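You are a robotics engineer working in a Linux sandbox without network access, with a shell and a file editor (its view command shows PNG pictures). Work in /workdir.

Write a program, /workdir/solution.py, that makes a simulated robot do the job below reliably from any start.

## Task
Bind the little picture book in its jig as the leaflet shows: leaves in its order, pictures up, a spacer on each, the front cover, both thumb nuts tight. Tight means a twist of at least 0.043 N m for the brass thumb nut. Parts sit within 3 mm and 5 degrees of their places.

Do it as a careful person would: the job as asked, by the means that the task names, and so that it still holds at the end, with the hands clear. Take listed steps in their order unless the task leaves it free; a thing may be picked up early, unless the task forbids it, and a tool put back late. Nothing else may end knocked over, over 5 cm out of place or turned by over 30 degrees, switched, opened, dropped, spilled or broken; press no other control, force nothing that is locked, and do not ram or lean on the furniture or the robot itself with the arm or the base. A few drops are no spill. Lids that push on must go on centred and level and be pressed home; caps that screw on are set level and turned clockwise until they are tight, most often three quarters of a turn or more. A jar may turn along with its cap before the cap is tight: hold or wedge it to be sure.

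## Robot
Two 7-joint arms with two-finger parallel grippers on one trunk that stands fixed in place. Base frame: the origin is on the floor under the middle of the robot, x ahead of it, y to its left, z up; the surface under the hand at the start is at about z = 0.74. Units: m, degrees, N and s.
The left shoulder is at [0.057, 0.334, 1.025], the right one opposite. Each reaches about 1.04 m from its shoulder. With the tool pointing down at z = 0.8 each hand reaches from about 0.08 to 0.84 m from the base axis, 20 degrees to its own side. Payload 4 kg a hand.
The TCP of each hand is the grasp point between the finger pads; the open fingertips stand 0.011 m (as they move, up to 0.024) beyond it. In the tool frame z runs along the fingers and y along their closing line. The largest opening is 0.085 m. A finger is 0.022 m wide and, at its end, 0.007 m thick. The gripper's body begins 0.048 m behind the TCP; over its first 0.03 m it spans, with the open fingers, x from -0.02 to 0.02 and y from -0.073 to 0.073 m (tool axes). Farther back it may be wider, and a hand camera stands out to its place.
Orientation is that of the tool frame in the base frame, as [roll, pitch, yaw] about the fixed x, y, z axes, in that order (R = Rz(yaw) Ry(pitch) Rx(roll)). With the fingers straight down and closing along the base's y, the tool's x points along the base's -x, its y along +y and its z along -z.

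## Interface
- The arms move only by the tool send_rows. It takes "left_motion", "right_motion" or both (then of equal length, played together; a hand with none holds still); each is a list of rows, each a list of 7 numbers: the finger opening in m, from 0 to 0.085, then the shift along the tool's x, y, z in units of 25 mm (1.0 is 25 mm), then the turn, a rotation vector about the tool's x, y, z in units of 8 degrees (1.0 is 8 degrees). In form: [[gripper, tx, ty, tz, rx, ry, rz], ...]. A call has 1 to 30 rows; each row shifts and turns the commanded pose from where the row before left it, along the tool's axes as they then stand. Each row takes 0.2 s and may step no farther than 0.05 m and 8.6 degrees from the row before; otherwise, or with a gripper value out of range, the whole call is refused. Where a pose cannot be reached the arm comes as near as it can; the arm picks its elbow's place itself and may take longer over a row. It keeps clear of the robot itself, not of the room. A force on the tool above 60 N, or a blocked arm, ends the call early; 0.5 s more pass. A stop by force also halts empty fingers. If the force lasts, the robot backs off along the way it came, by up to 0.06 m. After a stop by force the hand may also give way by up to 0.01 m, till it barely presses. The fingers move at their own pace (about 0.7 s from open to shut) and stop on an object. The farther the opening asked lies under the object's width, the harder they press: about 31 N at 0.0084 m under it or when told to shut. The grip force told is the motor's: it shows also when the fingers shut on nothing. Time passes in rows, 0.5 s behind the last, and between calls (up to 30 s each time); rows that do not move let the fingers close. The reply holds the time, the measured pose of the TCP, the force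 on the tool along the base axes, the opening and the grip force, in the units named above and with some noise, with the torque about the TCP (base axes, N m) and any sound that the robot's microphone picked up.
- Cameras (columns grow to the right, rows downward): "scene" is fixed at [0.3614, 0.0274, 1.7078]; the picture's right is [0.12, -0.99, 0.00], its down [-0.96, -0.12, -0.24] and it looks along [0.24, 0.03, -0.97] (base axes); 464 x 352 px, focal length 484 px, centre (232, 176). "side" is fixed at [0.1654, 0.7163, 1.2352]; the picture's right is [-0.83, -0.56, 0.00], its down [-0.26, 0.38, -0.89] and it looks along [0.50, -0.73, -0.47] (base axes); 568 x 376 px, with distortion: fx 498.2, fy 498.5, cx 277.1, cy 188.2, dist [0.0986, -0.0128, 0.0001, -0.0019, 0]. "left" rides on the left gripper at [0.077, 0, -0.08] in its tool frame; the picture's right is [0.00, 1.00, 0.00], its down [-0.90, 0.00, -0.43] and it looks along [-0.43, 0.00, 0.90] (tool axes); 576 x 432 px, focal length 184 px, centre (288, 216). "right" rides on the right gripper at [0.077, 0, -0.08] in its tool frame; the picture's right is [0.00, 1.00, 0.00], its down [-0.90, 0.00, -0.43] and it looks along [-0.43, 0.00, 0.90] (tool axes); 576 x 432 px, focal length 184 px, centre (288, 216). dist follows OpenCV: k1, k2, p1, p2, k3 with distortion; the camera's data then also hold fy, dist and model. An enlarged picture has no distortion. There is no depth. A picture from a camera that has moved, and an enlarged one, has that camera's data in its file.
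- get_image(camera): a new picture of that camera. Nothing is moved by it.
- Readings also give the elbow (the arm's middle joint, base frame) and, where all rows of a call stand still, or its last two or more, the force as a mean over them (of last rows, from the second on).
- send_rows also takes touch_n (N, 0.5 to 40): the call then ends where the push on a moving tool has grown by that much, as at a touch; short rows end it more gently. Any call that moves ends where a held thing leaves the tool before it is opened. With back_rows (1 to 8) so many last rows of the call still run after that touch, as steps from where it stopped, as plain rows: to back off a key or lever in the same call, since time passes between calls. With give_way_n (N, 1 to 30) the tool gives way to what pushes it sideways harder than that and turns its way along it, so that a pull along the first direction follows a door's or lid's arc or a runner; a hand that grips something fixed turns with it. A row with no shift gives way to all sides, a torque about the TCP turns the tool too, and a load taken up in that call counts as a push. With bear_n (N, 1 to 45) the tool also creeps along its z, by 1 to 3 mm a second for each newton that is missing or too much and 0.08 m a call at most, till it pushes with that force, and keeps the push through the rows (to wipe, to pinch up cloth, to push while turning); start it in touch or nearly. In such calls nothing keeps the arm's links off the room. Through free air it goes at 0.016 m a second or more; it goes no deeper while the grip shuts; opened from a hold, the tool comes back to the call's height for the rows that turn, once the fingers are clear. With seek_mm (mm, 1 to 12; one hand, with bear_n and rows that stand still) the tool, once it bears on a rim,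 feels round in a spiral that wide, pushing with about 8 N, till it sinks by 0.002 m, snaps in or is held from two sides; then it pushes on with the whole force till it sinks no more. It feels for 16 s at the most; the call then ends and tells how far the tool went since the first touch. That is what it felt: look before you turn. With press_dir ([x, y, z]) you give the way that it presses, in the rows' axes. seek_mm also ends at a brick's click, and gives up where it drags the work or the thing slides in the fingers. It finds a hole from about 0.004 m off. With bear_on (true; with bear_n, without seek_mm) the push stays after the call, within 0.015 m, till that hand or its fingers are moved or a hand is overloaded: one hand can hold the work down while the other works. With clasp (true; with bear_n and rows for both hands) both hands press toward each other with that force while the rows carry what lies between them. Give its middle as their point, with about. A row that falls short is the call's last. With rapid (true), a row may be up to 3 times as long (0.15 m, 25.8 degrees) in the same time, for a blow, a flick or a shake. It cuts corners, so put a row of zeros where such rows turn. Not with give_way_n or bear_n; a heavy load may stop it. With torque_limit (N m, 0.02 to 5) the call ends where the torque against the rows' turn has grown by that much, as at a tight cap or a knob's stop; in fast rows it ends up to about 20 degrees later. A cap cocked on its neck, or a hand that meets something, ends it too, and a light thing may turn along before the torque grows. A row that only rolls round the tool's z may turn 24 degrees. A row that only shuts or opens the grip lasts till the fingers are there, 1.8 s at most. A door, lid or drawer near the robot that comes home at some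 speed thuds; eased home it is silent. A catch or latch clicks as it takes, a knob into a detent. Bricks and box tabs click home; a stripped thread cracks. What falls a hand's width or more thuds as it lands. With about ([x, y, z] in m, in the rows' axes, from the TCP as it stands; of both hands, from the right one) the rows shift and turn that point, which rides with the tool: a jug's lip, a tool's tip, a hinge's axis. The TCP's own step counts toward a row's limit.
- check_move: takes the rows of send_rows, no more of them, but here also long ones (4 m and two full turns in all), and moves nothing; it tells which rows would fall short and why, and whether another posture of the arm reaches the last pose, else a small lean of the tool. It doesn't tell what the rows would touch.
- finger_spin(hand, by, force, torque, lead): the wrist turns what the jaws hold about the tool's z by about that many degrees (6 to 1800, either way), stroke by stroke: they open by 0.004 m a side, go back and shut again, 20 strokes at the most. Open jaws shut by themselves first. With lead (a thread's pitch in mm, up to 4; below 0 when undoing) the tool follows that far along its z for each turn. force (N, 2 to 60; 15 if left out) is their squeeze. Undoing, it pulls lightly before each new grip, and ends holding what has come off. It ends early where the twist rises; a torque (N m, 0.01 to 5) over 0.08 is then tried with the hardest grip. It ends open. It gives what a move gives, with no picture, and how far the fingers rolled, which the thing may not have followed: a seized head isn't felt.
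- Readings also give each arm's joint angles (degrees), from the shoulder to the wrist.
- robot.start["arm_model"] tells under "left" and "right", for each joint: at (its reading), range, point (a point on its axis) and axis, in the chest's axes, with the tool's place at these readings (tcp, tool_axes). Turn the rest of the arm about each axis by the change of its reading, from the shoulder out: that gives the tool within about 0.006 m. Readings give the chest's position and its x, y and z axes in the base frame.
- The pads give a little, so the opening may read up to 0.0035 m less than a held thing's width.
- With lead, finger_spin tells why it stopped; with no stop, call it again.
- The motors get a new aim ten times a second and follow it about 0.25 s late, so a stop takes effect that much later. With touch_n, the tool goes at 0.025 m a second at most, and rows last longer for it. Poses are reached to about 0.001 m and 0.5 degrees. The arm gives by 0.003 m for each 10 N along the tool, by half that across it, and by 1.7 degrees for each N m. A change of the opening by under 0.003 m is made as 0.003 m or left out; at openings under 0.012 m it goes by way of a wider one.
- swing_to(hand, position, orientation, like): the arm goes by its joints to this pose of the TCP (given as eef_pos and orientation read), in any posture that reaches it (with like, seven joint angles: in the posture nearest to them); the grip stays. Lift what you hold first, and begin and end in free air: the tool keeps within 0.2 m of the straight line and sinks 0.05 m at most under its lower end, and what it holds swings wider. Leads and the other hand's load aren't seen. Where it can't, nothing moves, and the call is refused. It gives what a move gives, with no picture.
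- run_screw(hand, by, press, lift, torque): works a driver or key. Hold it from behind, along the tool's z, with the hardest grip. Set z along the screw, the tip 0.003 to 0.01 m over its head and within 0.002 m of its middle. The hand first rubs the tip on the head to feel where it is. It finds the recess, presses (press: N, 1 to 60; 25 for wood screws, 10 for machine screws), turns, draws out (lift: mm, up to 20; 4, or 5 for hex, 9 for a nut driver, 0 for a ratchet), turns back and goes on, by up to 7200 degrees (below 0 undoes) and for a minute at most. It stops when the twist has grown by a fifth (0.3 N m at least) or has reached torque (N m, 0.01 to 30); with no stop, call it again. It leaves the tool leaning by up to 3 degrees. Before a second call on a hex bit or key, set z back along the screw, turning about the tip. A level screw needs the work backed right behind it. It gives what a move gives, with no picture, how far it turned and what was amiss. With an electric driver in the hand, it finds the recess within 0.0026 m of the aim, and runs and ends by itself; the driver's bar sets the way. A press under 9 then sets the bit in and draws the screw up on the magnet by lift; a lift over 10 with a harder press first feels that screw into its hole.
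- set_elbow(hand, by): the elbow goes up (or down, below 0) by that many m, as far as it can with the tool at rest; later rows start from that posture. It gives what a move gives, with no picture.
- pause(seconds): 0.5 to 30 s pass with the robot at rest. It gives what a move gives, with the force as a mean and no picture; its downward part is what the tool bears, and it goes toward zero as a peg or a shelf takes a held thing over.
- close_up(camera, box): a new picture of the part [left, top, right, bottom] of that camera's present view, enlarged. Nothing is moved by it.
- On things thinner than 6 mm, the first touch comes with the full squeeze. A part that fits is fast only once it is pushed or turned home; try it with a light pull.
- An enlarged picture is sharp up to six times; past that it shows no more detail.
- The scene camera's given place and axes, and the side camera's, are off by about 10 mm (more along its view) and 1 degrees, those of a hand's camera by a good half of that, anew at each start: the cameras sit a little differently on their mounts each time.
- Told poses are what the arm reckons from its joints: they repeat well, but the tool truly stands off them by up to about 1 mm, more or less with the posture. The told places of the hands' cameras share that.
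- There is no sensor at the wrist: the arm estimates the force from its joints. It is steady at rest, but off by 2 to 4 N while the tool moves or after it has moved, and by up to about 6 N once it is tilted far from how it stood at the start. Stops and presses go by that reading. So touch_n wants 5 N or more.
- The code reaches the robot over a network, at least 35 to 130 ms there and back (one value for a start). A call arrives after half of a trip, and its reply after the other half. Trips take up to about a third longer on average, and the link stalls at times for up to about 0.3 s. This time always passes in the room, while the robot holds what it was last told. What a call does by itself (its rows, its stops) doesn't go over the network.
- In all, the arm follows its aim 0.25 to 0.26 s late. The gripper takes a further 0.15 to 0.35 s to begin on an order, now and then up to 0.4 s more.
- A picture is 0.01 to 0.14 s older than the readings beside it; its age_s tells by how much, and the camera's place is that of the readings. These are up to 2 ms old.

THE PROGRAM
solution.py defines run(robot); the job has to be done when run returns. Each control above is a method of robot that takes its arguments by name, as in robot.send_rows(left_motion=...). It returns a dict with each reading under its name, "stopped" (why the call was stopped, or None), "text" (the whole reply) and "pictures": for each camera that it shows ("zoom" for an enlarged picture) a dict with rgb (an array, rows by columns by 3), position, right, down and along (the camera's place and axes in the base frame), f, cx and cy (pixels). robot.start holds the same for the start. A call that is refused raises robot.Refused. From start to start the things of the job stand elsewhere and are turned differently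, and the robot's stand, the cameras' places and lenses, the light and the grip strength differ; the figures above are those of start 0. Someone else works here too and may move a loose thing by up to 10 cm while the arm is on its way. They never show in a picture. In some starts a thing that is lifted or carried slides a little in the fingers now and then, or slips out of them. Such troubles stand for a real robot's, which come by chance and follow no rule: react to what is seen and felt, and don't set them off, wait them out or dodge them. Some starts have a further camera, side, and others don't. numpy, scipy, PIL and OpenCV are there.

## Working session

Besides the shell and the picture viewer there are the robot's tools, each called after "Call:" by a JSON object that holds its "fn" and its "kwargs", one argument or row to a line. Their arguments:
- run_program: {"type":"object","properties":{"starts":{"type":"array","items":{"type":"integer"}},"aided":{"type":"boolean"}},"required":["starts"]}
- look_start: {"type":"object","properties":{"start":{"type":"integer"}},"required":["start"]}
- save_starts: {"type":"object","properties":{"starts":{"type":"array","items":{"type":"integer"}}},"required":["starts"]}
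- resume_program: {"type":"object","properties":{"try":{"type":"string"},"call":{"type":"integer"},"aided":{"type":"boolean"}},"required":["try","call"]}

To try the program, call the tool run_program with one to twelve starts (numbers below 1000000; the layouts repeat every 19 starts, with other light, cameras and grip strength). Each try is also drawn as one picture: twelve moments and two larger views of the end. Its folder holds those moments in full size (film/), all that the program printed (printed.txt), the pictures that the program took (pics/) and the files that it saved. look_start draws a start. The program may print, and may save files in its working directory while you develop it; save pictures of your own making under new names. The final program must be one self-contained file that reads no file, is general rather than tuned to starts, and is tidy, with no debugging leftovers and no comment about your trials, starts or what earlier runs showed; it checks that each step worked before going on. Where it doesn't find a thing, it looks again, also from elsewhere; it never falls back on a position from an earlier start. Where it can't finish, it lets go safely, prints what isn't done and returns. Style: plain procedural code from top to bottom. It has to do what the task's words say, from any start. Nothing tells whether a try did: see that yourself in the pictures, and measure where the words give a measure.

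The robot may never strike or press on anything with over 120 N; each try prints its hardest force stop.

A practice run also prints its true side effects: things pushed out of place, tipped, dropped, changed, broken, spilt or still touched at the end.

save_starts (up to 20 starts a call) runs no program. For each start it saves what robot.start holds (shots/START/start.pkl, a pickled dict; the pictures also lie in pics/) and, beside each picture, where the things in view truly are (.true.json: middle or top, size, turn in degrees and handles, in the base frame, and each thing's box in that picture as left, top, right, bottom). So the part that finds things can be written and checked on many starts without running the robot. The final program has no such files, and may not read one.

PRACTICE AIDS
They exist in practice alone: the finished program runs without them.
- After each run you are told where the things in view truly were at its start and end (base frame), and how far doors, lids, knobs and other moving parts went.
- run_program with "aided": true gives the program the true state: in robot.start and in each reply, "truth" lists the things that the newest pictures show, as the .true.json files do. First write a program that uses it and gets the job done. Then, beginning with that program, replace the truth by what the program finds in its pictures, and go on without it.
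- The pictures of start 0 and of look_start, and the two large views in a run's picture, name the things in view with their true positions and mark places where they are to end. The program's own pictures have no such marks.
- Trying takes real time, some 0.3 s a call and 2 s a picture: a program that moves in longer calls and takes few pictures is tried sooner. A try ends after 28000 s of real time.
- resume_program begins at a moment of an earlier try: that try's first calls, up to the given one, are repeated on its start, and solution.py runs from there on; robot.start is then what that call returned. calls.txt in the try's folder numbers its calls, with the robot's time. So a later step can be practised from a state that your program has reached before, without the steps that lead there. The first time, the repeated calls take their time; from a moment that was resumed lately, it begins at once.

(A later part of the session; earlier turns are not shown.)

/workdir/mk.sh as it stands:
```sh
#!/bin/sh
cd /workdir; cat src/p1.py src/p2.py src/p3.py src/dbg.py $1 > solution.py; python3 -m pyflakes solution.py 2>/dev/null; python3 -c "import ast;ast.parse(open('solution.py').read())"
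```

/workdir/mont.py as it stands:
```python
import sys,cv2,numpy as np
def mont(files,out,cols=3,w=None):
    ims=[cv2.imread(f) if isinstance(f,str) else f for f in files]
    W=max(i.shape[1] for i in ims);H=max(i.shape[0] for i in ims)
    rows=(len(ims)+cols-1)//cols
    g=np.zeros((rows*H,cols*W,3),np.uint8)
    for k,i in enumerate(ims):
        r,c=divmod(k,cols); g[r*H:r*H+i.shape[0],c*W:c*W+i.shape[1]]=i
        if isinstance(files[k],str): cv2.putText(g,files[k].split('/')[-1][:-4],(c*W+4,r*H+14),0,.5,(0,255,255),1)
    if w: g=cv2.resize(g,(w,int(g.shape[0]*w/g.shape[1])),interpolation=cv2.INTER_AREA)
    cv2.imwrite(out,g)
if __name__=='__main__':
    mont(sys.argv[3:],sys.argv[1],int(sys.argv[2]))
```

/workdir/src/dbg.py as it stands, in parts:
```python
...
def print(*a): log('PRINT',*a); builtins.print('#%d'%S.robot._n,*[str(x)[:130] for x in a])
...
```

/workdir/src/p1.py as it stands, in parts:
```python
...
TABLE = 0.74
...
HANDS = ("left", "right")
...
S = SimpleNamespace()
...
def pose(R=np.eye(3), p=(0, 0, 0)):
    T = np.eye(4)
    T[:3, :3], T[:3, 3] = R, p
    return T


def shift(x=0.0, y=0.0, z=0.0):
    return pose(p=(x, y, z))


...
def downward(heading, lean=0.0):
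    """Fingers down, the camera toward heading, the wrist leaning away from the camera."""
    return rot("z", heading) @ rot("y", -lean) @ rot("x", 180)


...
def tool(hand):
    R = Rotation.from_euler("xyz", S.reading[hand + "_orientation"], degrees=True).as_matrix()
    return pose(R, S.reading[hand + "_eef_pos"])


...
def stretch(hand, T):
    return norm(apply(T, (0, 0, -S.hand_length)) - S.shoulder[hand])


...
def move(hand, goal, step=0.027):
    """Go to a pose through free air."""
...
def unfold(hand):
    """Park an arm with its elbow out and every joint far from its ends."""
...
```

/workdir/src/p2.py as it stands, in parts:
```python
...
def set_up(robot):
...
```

View /workdir/runs/019_start0/film.png

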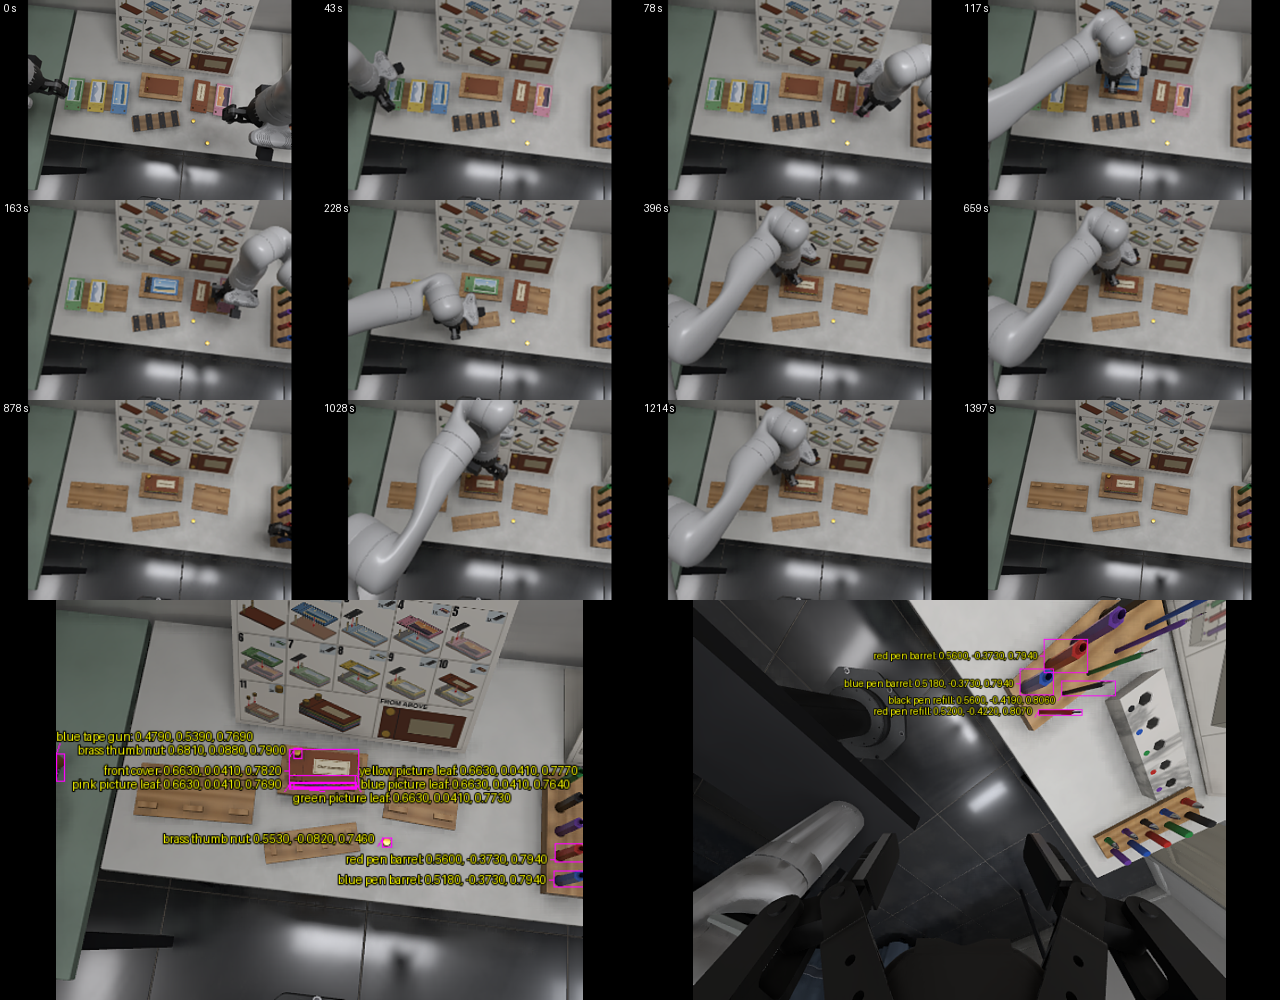

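```bash
cd /workdir && python3 - <<'E'
import json,glob,collections
c=collections.Counter()
ex={}
for f in glob.glob('shots/*/pics/*.true.json')+glob.glob('runs/*/pics/*.true.json'):
    for x in json.load(open(f))['things']:
        c[x['name']]+=1; ex[x['name']]=(f,x)
for k,v in c.most_common(): 
    if any(w in k for w in ('jig','cover','post','screw','rest','leaflet','book')): print(v,k,ex[k])
E
grep -h "STROKE" runs/018_start0/log.txt | cut -c1-330 | tail -25
```

```text
76 front cover ('shots/1/pics/000_left.true.json', {'name': 'front cover', 'centre': [0.586, -0.05, 0.756], 'size': [0.116, 0.056, 0.004], 'yaw': 7.0, 'tilt': 0, 'foot_top_z': [0.754, 0.758], 'box': [65, 174, 124, 230]})
60 short leaf rest ('shots/4/pics/000_left.true.json', {'name': 'short leaf rest', 'centre': [0.647, -0.339, 0.747], 'size': [0.128, 0.096, 0.014], 'yaw': -98.0, 'tilt': 0, 'foot_top_z': [0.74, 0.754], 'box': [97, 229, 147, 265]})
56 long leaf rest ('shots/1/pics/000_left.true.json', {'name': 'long leaf rest', 'centre': [0.574, 0.315, 0.747], 'size': [0.208, 0.096, 0.014], 'yaw': -82.0, 'tilt': 0, 'foot_top_z': [0.74, 0.754], 'box': [220, 166, 325, 221]})
52 spacer rest ('shots/1/pics/000_left.true.json', {'name': 'spacer rest', 'centre': [0.456, 0.13, 0.747], 'size': [0.164, 0.052, 0.014], 'yaw': -83.0, 'tilt': 0, 'foot_top_z': [0.74, 0.754], 'box': [123, 111, 219, 153]})
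40 back cover ('shots/1/pics/000_left.true.json', {'name': 'back cover', 'centre': [0.61, 0.09, 0.775], 'size': [0.116, 0.056, 0.033], 'yaw': -90.0, 'tilt': 0, 'foot_top_z': [0.758, 0.791], 'box': [134, 203, 197, 232]})
28 binding jig ('shots/1/pics/000_left.true.json', {'name': 'binding jig', 'centre': [0.61, 0.09, 0.751], 'size': [0.152, 0.09, 0.021], 'yaw': -90.0, 'tilt': 0, 'foot_top_z': [0.74, 0.761], 'box': [123, 192, 211, 234]})
 632.1 #13 STROKE 0 None 0.0137 [0.5, -0.4, 2.7] (680.9 87.6 786.8|0.0 0.0 0.0) [([0.661, 0.041, 0.782], -90.0), ([0.68, 0.088, 0.793], -164.0), ([0.483, -0.136, 0.746], 113.0), ([0.66, 0.04, 0.751], -90.0)]
 643.6 #21 STROKE 1 None 0.0137 [1.4, -0.3, 0.7] (680.2 87.6 786.7|0.0 0.0 0.0) [([0.661, 0.04, 0.782], -89.0), ([0.679, 0.087, 0.793], 99.0), ([0.483, -0.136, 0.746], 113.0), ([0.66, 0.04, 0.751], -90.0)]
 655.0 #29 STROKE 2 None 0.0141 [1.1, -2.5, 1.9] (679.8 87.4 786.5|0.0 0.0 0.0) [([0.66, 0.04, 0.782], -89.0), ([0.679, 0.087, 0.793], 4.0), ([0.483, -0.136, 0.746], 113.0), ([0.66, 0.04, 0.751], -90.0)]
 666.3 #37 STROKE 3 None 0.0133 [3.2, -1.4, 2.0] (679.6 86.7 786.3|0.0 0.0 0.0) [([0.66, 0.04, 0.782], -89.0), ([0.679, 0.087, 0.792], -91.0), ([0.483, -0.136, 0.746], 113.0), ([0.66, 0.04, 0.751], -90.0)]
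 685.3 #49 STROKE 4 None 0.0133 [3.2, -1.7, 2.5] (679.9 86.9 786.1|0.0 0.0 0.0) [([0.66, 0.04, 0.782], -89.0), ([0.679, 0.087, 0.792], 161.0), ([0.483, -0.136, 0.746], 113.0), ([0.66, 0.04, 0.751], -90.0)]
 696.6 #57 STROKE 5 None 0.0141 [3.5, 1.1, 0.5] (679.6 86.5 786.0|0.0 0.0 0.0) [([0.66, 0.04, 0.782], -89.0), ([0.679, 0.087, 0.792], 63.0), ([0.483, -0.136, 0.746], 113.0), ([0.66, 0.04, 0.751], -90.0)]
 707.9 #65 STROKE 6 None 0.0141 [2.4, -0.2, 1.8] (679.5 86.7 785.8|0.0 0.0 0.0) [([0.66, 0.04, 0.782], -89.0), ([0.679, 0.087, 0.792], -31.0), ([0.483, -0.136, 0.746], 113.0), ([0.66, 0.04, 0.751], -90.0)]
 719.4 #73 STROKE 7 None 0.0133 [1.3, 2.3, 1.2] (679.7 86.7 785.6|0.0 0.0 0.0) [([0.66, 0.04, 0.782], -89.0), ([0.679, 0.087, 0.792], -126.0), ([0.483, -0.136, 0.746], 113.0), ([0.66, 0.04, 0.751], -90.0)]
 738.8 #85 STROKE 8 None 0.0133 [0.5, 0.7, 5.5] (679.5 86.7 785.5|0.0 0.0 0.0) [([0.66, 0.04, 0.782], -89.0), ([0.679, 0.087, 0.791], 124.0), ([0.483, -0.136, 0.746], 113.0), ([0.66, 0.04, 0.751], -90.0)]
 750.1 #93 STROKE 9 None 0.0141 [1.6, -1.4, 2.1] (679.8 86.9 785.3|0.0 0.0 0.0) [([0.66, 0.04, 0.782], -89.0), ([0.679, 0.087, 0.791], 28.0), ([0.483, -0.136, 0.746], 113.0), ([0.66, 0.04, 0.751], -90.0)]
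 762.0 #101 STROKE 10 None 0.0141 [4.6, 0.6, 2.5] (679.4 86.8 785.1|0.0 0.0 0.0) [([0.66, 0.04, 0.782], -89.0), ([0.679, 0.087, 0.791], -67.0), ([0.483, -0.136, 0.746], 113.0), ([0.66, 0.04, 0.751], -90.0)]
 773.3 #109 STROKE 11 None 0.0133 [1.3, 1.6, 2.7] (679.4 86.5 784.9|0.0 0.0 0.0) [([0.66, 0.04, 0.782], -89.0), ([0.679, 0.087, 0.791], -163.0), ([0.483, -0.136, 0.746], 113.0), ([0.66, 0.04, 0.751], -90.0)]
 792.7 #121 STROKE 12 None 0.0133 [1.8, 1.1, 1.9] (679.7 86.6 784.7|0.0 0.0 0.0) [([0.661, 0.04, 0.782], -89.0), ([0.679, 0.087, 0.79], 89.0), ([0.483, -0.136, 0.746], 113.0), ([0.66, 0.04, 0.751], -90.0)]
 804.3 #129 STROKE 13 None 0.0137 [-2.6, 0.8, 3.9] (680.0 86.9 784.6|0.0 0.0 0.0) [([0.661, 0.04, 0.782], -90.0), ([0.68, 0.087, 0.79], 13.0), ([0.483, -0.136, 0.746], 113.0), ([0.66, 0.04, 0.751], -90.0)]
 816.2 #137 STROKE 14 None 0.0137 [-0.9, 0.2, 2.6] (680.8 86.7 784.4|0.0 0.0 0.0) [([0.661, 0.04, 0.782], -89.0), ([0.68, 0.087, 0.79], 14.0), ([0.483, -0.136, 0.746], 113.0), ([0.66, 0.04, 0.751], -90.0)]
 827.4 #145 STROKE 15 None 0.0137 [1.3, 1.6, 2.6] (680.2 86.8 784.2|0.0 0.0 0.0) [([0.661, 0.04, 0.782], -90.0), ([0.68, 0.087, 0.79], 14.0), ([0.483, -0.136, 0.746], 113.0), ([0.66, 0.04, 0.751], -90.0)]
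 851.8 #157 STROKE 16 None 0.0137 [0.8, -0.7, 1.1] (680.3 86.7 784.0|0.0 0.0 0.0) [([0.661, 0.04, 0.782], -90.0), ([0.68, 0.087, 0.79], 14.0), ([0.483, -0.136, 0.746], 113.0), ([0.66, 0.04, 0.751], -90.0)]
 862.9 #165 STROKE 17 None 0.0137 [0.6, -0.1, 1.5] (680.6 86.6 783.8|0.0 0.0 0.0) [([0.661, 0.04, 0.782], -90.0), ([0.68, 0.087, 0.79], 14.0), ([0.483, -0.136, 0.746], 113.0), ([0.66, 0.04, 0.751], -90.0)]
 873.9 #173 STROKE 18 None 0.0137 [0.2, 2.0, 1.0] (680.2 86.4 783.7|0.0 0.0 0.0) [([0.66, 0.04, 0.782], -90.0), ([0.68, 0.087, 0.79], 14.0), ([0.483, -0.136, 0.746], 113.0), ([0.66, 0.04, 0.751], -90.0)]
 885.4 #181 STROKE 19 None 0.0137 [-0.1, 1.8, 1.9] (680.0 86.7 783.7|0.0 0.0 0.0) [([0.661, 0.04, 0.782], -90.0), ([0.68, 0.087, 0.79], 14.0), ([0.483, -0.136, 0.746], 113.0), ([0.66, 0.04, 0.751], -90.0)]
 909.9 #193 STROKE 20 None 0.0137 [0.8, 2.5, 2.3] (680.3 86.2 783.7|0.0 0.0 0.0) [([0.661, 0.04, 0.782], -90.0), ([0.68, 0.087, 0.79], 14.0), ([0.483, -0.136, 0.746], 113.0), ([0.66, 0.04, 0.751], -90.0)]
 921.6 #201 STROKE 21 None 0.0137 [1.9, 3.3, 0.9] (680.1 86.4 783.7|0.0 0.0 0.0) [([0.66, 0.04, 0.782], -90.0), ([0.68, 0.087, 0.79], 14.0), ([0.483, -0.136, 0.746], 113.0), ([0.66, 0.04, 0.751], -90.0)]
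```

```bash
cd /workdir && ls runs/019_start0/fits | grep -c jpg; python3 mont.py v/a.png 2 runs/019_start0/fits/142.jpg runs/019_start0/fits/143.jpg runs/019_start0/fits/165.jpg runs/019_start0/fits/417.jpg; grep -n "fit003\|fit002\|fit001" runs/019_start0/log.txt | cut -c1-160
```

```text
450
7:  13.8 #8 fit001 spot jig q 0.97 n 231 (660.9 87.1 759.3|1.1 -0.6 90.1) d (1.1 -3.9 -2.7|1.1 -0.6 0.1)
8:  13.8 #8 fit002 spot posts q 0.50 n 46 (660.5 87.8 759.5|1.1 -0.6 90.1) d (0.7 0.4 0.2|-0.0 0.0 0.0)
9:  13.8 #9 fit003 spot jig q 0.96 n 229 (661.0 -6.9 758.2|-1.1 0.6 -90.0) d (-1.1 4.0 -3.8|-1.1 0.6 0.0)
```

View /workdir/v/a.png

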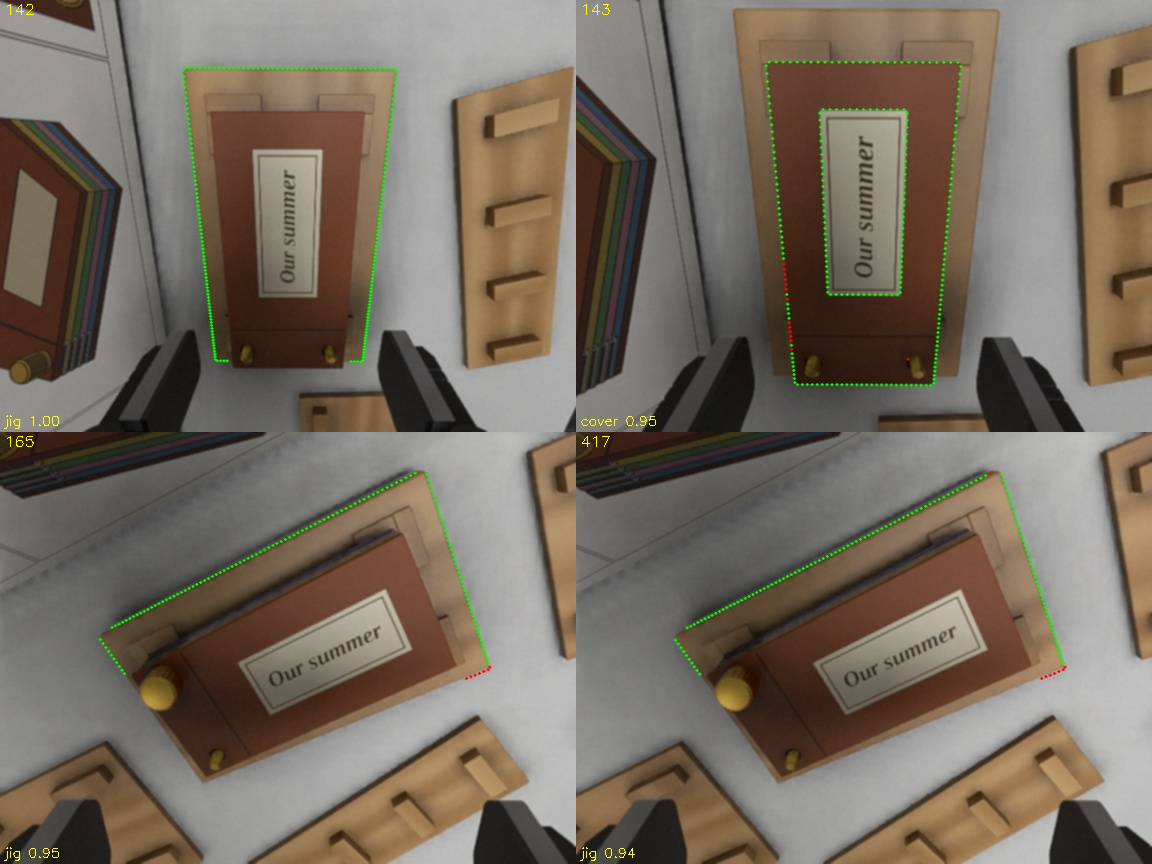

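```bash
cd /workdir && for s in 3 13 15; do echo == $s; grep -h "SPIN\|NUT gap\|PRINT\|PLAN nut" runs/019_start$s/log.txt | cut -c1-150 | head -24; done; grep -n -A3 "SPIN" runs/019_start3/log.txt | head -30 | cut -c1-200; cat plan_test.py
```

```text
== 3
 340.7 #326 PLAN nut ('right', 50, 0, [45, 90, 0, 135, -45, -90])
 371.0 #349 NUT gap 5.98
 423.5 #352 SPIN 720.0 5 None
 427.2 #355 PRINT Not finished: the thumb nuts (row 1 steps farther than a row can; nothing moved).
 431.6 #360 PRINT A hand is not parked: the right hand falls short of its aim
== 13
 321.9 #295 PRINT Setback: the left hand was stopped: stopped in row 3 (left hand): the held thing left the tool; the commanded pose is now the measur
 400.1 #375 PLAN nut ('left', -50, 0, [-45, -90, 0, -135, 45, 90])
 430.1 #398 NUT gap 4.98
 491.6 #401 SPIN 720.0 6 None
 498.9 #406 NUT gap 3.23
 561.2 #409 SPIN 720.0 6 None
 568.8 #414 NUT gap 1.78
 626.8 #417 SPIN 611.0 6 the twist at the wrist rose to the torque asked for
 633.4 #422 NUT gap 0.33
 649.3 #425 SPIN 13.0 2 the twist at the wrist rose to the torque asked for
 656.4 #430 NUT gap 0.53
 671.9 #433 SPIN 18.0 2 the twist at the wrist rose to the torque asked for
 678.8 #438 NUT gap 0.49
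 694.4 #441 SPIN 18.0 2 the twist at the wrist rose to the torque asked for
 701.1 #446 NUT gap 0.36
 717.2 #449 SPIN 18.0 2 the twist at the wrist rose to the torque asked for
 723.9 #454 NUT gap 0.29
 740.2 #457 SPIN 18.0 2 the twist at the wrist rose to the torque asked for
 747.1 #462 NUT gap 0.45
 763.2 #465 SPIN 18.0 2 the twist at the wrist rose to the torque asked for
 769.9 #470 NUT gap 0.32
 785.7 #473 SPIN 18.0 2 the twist at the wrist rose to the torque asked for
 792.6 #478 NUT gap 0.22
 808.5 #481 SPIN 18.0 2 the twist at the wrist rose to the torque asked for
== 15
 146.4 #138 PRINT Setback: the spacer has turned too far in the fingers
 224.2 #221 PRINT Setback: the spacer has turned too far in the fingers
 317.3 #305 PRINT Setback: the spacer has turned too far in the fingers
 490.9 #487 PLAN nut ('right', 20, 24, [0, 45, -45, 90, -90, 135])
 519.7 #510 NUT gap 5.80
 577.5 #538 NUT gap 3.99
 634.0 #566 NUT gap 2.27
 691.2 #594 NUT gap 2.08
 748.8 #622 NUT gap 1.26
 777.0 #635 PRINT Setback: the right hand was stopped: stopped in row 16 (right hand): the held thing left the tool; the commanded pose is now the mea
 787.9 #652 PLAN nut ('right', 20, 24, [20])
 799.3 #658 NUT gap 0.35
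 832.2 #670 SPIN 1.0 2 the twist at the wrist rose to the torque asked for
 839.2 #675 NUT gap 1.31
 846.3 #678 PRINT Setback: the right hand was stopped: stopped in row 16 (right hand): the held thing left the tool; the commanded pose is now the mea
 856.4 #695 PLAN nut ('right', 20, 24, [20])
 866.5 #701 NUT gap 0.68
 911.4 #718 SPIN 1.0 2 the twist at the wrist rose to the torque asked for
 919.0 #723 NUT gap 0.38
 953.9 #735 SPIN 1.0 2 the twist at the wrist rose to the torque asked for
 961.3 #740 NUT gap 0.97
1016.9 #762 SPIN 1.0 2 the twist at the wrist rose to the torque asked for
1024.0 #767 NUT gap 0.81
1068.2 #784 SPIN 1.0 2 the twist at the wrist rose to the torque asked for
416: 423.5 #352 SPIN 720.0 5 None
417- 424.5 #353   mv r 2 (681.0 -12.8 814.7|-179.8 0.6 -130.1) err [0. 0. 0.] F [-0.6, -1.3, 0.9] w 0.0248 0.0  
418- 427.2 #355 PRINT Not finished: the thumb nuts (row 1 steps farther than a row can; nothing moved).
419- 427.2 #355 STATE e355
exec(open('/workdir/off.py').read())
def things(s):
    out={}
    for cam in('scene','right','left','side'):
        f=f'/workdir/shots/{s}/pics/000_{cam}.true.json'
        if os.path.exists(f):
            for x in json.load(open(f))['things']: out[(x['name'],tuple(x['centre']))]=x
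    return list(out.values())
def setup(s):
    st=pickle.load(open(f'/workdir/shots/{s}/start.pkl','rb'))
    set_up(SimpleNamespace(start=st)); th=things(s)
    j={'centre':[(.66,.04),(.61,.09),(.66,-.01),(.66,-.06),(.66,-.11),(.61,-.01),(.61,.04),(.61,-.06),(.61,-.01),(.61,-.01),(.71,-.06),(.66,.04),(.66,-.11),(.61,.04),(.61,-.01),(.76,-.06),(.61,-.01),(.61,-.01),(.61,.04)][s]}
    S.jig=pose(rot('z',90),(j['centre'][0],j['centre'][1],.7617))@shift(.047); S.leaflet=leaflet_behind(S.jig)@shift({3:-.135,7:-.07,16:-.05,17:-.05,8:-.04,15:-.04}.get(s,0)); S.height=0
    parts=[]
    for x in th:
        k=[k for k in LEAVES+('spacer','front cover','nut') if k in x['name'] and ('leaf' in x['name'] or k not in LEAVES) and 'rest' not in x['name']]
        if k:
            k=k[0].split()[-1]; c=x['centre']
            if k=='nut': T=pose(p=(c[0],c[1],TABLE))
            elif k=='spacer': T=pose(rot('z',x['yaw']),(c[0],c[1],REST))
            else: T=pose(rot('z',x['yaw']+180),(c[0],c[1],REST))@shift(.047)
            parts.append((k,T))
    return parts
if __name__=='__main__':
  for s in range(19):
    parts=setup(s); out=[]
    for k,T in sorted(parts,key=lambda p:p[0]):
        if k=='nut':
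            out.append(str([plan_nut(y,T)[:3] for y in (-20,20)])); continue
        if len(sys.argv)<2: continue
        try:
            S.home=None; h,T2,g,tl=plan_flat(k,T,holds(k)[0])
            W=S.jig@g; ln=np.degrees(np.arcsin(W[2,0]))
            out.append('%s:%s %.0f/%.0f l%.0f x%.0f t%d st%.0f'%(k[:2],h[0],heading_of(h,T2@g),heading_of(h,W),ln,g[0,3]*1e3,tl,1e3*stretch(h,shift(z=.04)@S.jig@pose(rot("x",tl))@g)))
        except Setback as e: out.append(k[:2]+':NONE')
    print(s,S.shoulder['left'].round(3)*1e3,' | '.join(out))
```

```bash
cd /workdir && cat > src/e9.py <<'E'
def brief(r): return ' | '.join(l for l in r['text'].split('\n') if not any(k in l for k in ('left_','chest','elbow','joint','orient','torque','grip','time_s')))
def run(robot):
    set_up(robot)
    for h in HANDS: unfold(h)
    hand='right'
    print('axis7',[ (h,np.round(robot.start['arm_model'][h]['axis'][6],2),np.round(robot.start['arm_model'][h]['tool_axes'],2).tolist(),robot.start['arm_model'][h]['range'][6]) for h in HANDS])
    builtins.print([ (h,np.round(robot.start['arm_model'][h]['axis'][6],2),np.round(robot.start['arm_model'][h]['tool_axes'],2).tolist(),robot.start['arm_model'][h]['range'][6]) for h in HANDS])
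    S.jaw[hand]=0.0
    def rows(dz,n=1,dx=0,**k):
        S.reading=robot.send_rows(right_motion=[[S.jaw[hand],dx/25/n,0,dz/25/n,0,0,0]]*n,**k); builtins.print(dx,dz,k,brief(S.reading))
    for depth in (3,4.5,6,8):
        S.aim[hand]=tool(hand)
        move(hand,pose(downward(0),(.47,-.2,TABLE+.0245+.02)))
        builtins.print('depth',depth,tool(hand)[:3,3]*1e3)
        rows(20+depth,10); rows(0); rows(-20-depth,4)
    for far in (4,8,20):
        S.aim[hand]=tool(hand)
        T=pose(downward(0),(.6,-.334,1.0))
        while stretch(hand,T)<.735: T=shift(.001)@T
        move(hand,shift(-.03)@T)
        builtins.print('far',far,tool(hand)[:3,3]*1e3,T[:3,3]*1e3)
        rows(0,5,30+far); rows(0); rows(0,5,-30-far)
E
./mk.sh src/e9.py
```

```text
(no output)
```

Call:
{"fn": "run_program", "kwargs": {
  "starts": [0]
}}

```text
start 0: the program ran to its end; ended at 52 s after 32 calls; force stops 0; side effects: none; picture: runs/020_start0/film.png
truly, at the start (base frame, m): blue picture leaf middle [0.604, 0.179, 0.756], turned 2.0 degrees; card spacer middle [0.52, 0.11, 0.755], turned -76.0 degrees; pink picture leaf middle [0.637, -0.179, 0.756], turned -3.0 degrees; card spacer middle [0.531, 0.068, 0.755], turned -76.0 degrees; green picture leaf middle [0.598, 0.339, 0.756], turned 2.0 degrees; card spacer middle [0.542, 0.025, 0.755], turned -76.0 degrees; yellow picture leaf middle [0.601, 0.259, 0.756], turned 2.0 degrees; card spacer middle [0.553, -0.018, 0.755], turned -76.0 degrees; front cover middle [0.642, -0.099, 0.756], turned -3.0 degrees; brass thumb nut middle [0.553, -0.082, 0.746], turned 14.0 degrees; brass thumb nut middle [0.483, -0.136, 0.746], turned 113.0 degrees; long leaf rest middle [0.601, 0.259, 0.747], turned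 -88.0 degrees; blue pen barrel middle [0.518, -0.373, 0.794], turned -90.0 degrees; red pen barrel middle [0.56, -0.373, 0.794], turned -90.0 degrees; blue tape gun middle [0.479, 0.539, 0.769], turned 10.0 degrees; purple pen barrel middle [0.602, -0.373, 0.794], turned -90.0 degrees
truly, at the end (base frame, m): blue picture leaf middle [0.604, 0.179, 0.756], turned 2.0 degrees; card spacer middle [0.52, 0.11, 0.755], turned -76.0 degrees; pink picture leaf middle [0.637, -0.179, 0.756], turned -3.0 degrees; card spacer middle [0.531, 0.068, 0.755], turned -76.0 degrees; green picture leaf middle [0.598, 0.339, 0.756], turned 2.0 degrees; card spacer middle [0.542, 0.025, 0.755], turned -76.0 degrees; yellow picture leaf middle [0.601, 0.259, 0.756], turned 2.0 degrees; card spacer middle [0.553, -0.018, 0.755], turned -76.0 degrees; front cover middle [0.642, -0.099, 0.756], turned -3.0 degrees; brass thumb nut middle [0.553, -0.082, 0.746], turned 14.0 degrees; brass thumb nut middle [0.483, -0.136, 0.746], turned 113.0 degrees; green pen barrel middle [0.686, -0.373, 0.794], turned -90.0 degrees; black pen barrel middle [0.644, -0.373, 0.794], turned -90.0 degrees; blue pen refill middle [0.686, -0.419, 0.806], turned -90.0 degrees; purple pen refill middle [0.644, -0.419, 0.806], turned -90.0 degrees; purple pen barrel middle [0.602, -0.373, 0.794], turned -90.0 degrees
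.0, -0.0], [0.0, -0.0, -1.0]], [-175.0, 175.0]), ('right', array([-0.,  0.,  1.]), [[-1.0, 0.0, -0.0], [0.0, 1.0, -0.0], [0.0, -0.0, -1.0]], [-175.0, 175.0])]
depth 3 [ 469.1 -200.2  782.7]
0 23 {} right_eef_pos: [0.4697, -0.2002, 0.7637] | right_ft_force: [-2.7, -1.9, 10.1]
0 0 {} right_eef_pos: [0.4697, -0.2002, 0.7637] | right_ft_force: [-2.7, -2.0, 10.2] | right_mean force: [-2.73, -1.98, 10.1]
0 -23 {} right_eef_pos: [0.4696, -0.2007, 0.7833] | right_ft_force: [1.4, -0.9, 0.6]
depth 4.5 [ 470.  -200.5  784.2]
0 24.5 {} right_eef_pos: [0.4698, -0.1999, 0.7637] | right_ft_force: [-2.1, -1.6, 12.0]
0 0 {} right_eef_pos: [0.4698, -0.1999, 0.7637] | right_ft_force: [-2.2, -1.7, 12.1] | right_mean force: [-2.15, -1.77, 12.14]
0 -24.5 {} right_eef_pos: [0.4702, -0.1999, 0.7835] | right_ft_force: [0.4, -0.5, 0.5]
depth 6 [ 469.3 -199.8  784.8]
0 26 {} right_eef_pos: [0.4701, -0.2002, 0.7639] | right_ft_force: [-2.3, -2.8, 12.9]
0 0 {} right_eef_pos: [0.4701, -0.2002, 0.7639] | right_ft_force: [-2.3, -2.8, 12.9] | right_mean force: [-2.21, -2.82, 12.89]
0 -26 {} right_eef_pos: [0.4699, -0.2002, 0.7848] | right_ft_force: [-0.7, -0.9, -0.7]
depth 8 [ 469.7 -200.3  784.8]
0 28 {} right_eef_pos: [0.4699, -0.1998, 0.7638] | right_ft_force: [-2.9, -2.5, 17.2]
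0 0 {} right_eef_pos: [0.4699, -0.1998, 0.7638] | right_ft_force: [-3.0, -2.3, 17.4] | right_mean force: [-2.93, -2.41, 17.28]
0 -28 {} right_eef_pos: [0.4697, -0.1999, 0.7847] | right_ft_force: [1.0, -0.4, 0.3]
far 4 [ 706.7 -334.2  999.1] [ 737. -334. 1000.]
34 0 {} right_eef_pos: [0.7393, -0.3343, 0.9981] | right_ft_force: [1.0, -0.2, 1.2]
0 0 {} right_eef_pos: [0.7394, -0.3344, 0.9981] | right_ft_force: [0.5, -0.7, 0.0] | right_mean force: [0.47, -0.61, 0.04]
-34 0 {} right_eef_pos: [0.7072, -0.3344, 0.9991] | right_ft_force: [0.0, 0.1, 1.1]
far 8 [ 707.  -333.4  999.4] [ 737. -334. 1000.]
38 0 {} right_eef_pos: [0.7378, -0.3329, 0.9991] | right_ft_force: [-0.3, -1.2, 0.5]
0 0 {} right_eef_pos: [0.7378, -0.3333, 0.9995] | right_ft_force: [-0.4, -1.2, 0.5] | right_mean force: [-0.28, -1.2, 0.41]
-38 0 {} right_eef_pos: [0.7, -0.3338, 0.9999] | right_ft_force: [0.4, -1.0, 1.4]
far 20 [ 706.5 -334.   999.5] [ 737. -334. 1000.]
50 0 {} right_eef_pos: [0.7397, -0.3337, 0.9983] | right_ft_force: [1.2, 0.1, 1.5]
0 0 {} right_eef_pos: [0.7394, -0.3339, 0.9992] | right_ft_force: [0.7, 0.1, 1.5] | right_mean force: [0.59, 0.13, 1.6]
-50 0 {} right_eef_pos: [0.6894, -0.3344, 0.9989] | right_ft_force: [0.8, -0.4, 1.0]
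```

```bash
cd /workdir && head -c 900 runs/020_start0/printed.txt; echo; grep -h "spot nut\|examine nut" runs/019_start*/log.txt | awk '$7>0.5' | awk '{print $4,$7,$9,$10,$11,$12}' | sort | uniq | awk '{k=$1" "int(substr($4,2)/15)" "int($5/15); if(!(k in s)||$2>m[k]){m[k]=$2;s[k]=$0}; c[k]++} END{for(k in s) print c[k],s[k]}' | sort -k3
```

```text
#5 axis7 [('left', array([ 0., -0., -1.]), [[-1.0, -0.0, -0.0], [-0.0, 1.0, -0.0], [0.0, -0.0, -1.0]], [-175.0, 175.0]), ('right', array([-
[('left', array([ 0., -0., -1.]), [[-1.0, -0.0, -0.0], [-0.0, 1.0, -0.0], [0.0, -0.0, -1.0]], [-175.0, 175.0]), ('right', array([-0.,  0.,  1.]), [[-1.0, 0.0, -0.0], [0.0, 1.0, -0.0], [0.0, -0.0, -1.0]], [-175.0, 175.0])]
depth 3 [ 469.1 -200.2  782.7]
0 23 {} right_eef_pos: [0.4697, -0.2002, 0.7637] | right_ft_force: [-2.7, -1.9, 10.1]
0 0 {} right_eef_pos: [0.4697, -0.2002, 0.7637] | right_ft_force: [-2.7, -2.0, 10.2] | right_mean force: [-2.73, -1.98, 10.1]
0 -23 {} right_eef_pos: [0.4696, -0.2007, 0.7833] | right_ft_force: [1.4, -0.9, 0.6]
depth 4.5 [ 470.  -200.5  784.2]
0 24.5 {} right_eef_pos: [0.4698, -0.1999, 0.7637] | right_ft_force: [-2.1, -1.6, 12.0]
0 0 {} right_eef_pos: [0.4698, -0.1999, 0.7637] | right_ft_force: [-2.2, -1.7, 12.1] | ri
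1 spot 0.51 39 (719.4 -462.3 732.1|0.0
1 spot 0.61 44 (675.0 85.7 773.9|0.0
2 spot 0.62 45 (674.5 85.5 774.3|0.0
5 spot 0.64 49 (503.7 -420.4 763.3|0.0
1 spot 0.66 50 (504.1 -415.3 767.1|0.0
3 examine 0.75 54 (680.6 87.5 785.3|0.0
2 spot 0.93 67 (435.0 -103.0 737.6|0.0
2 spot 0.94 68 (483.3 -136.6 737.8|0.0
2 spot 0.94 68 (779.3 -11.5 783.0|-0.0
12 examine 0.97 70 (779.7 -11.3 785.1|-0.0
2 spot 0.99 71 (592.6 -131.2 737.7|0.0
18 examine 1.00 144 (456.7 -152.1 740.1|0.0
3 examine 1.00 144 (471.5 -84.8 741.0|0.0
12 spot 1.00 72 (457.3 -151.8 743.2|-0.0
1 spot 1.00 72 (539.8 -203.2 744.9|-0.0
1 spot 1.00 72 (540.4 -206.7 738.2|0.0
34 spot 1.00 72 (551.9 -82.6 738.5|0.0
19 spot 1.00 72 (555.2 -81.3 743.1|-0.0
2 spot 1.00 72 (603.0 -256.9 743.0|-0.0
1 spot 1.00 72 (636.3 -239.6 743.6|-0.0
1 spot 1.00 72 (638.7 -243.2 738.0|0.0
5 spot 1.00 72 (780.0 -12.2 784.8|-0.0
9 examine 1.00 72 (780.1 -10.9 785.9|-0.0
2 spot 1.00 76 (476.0 -85.9 743.6|0.0
```

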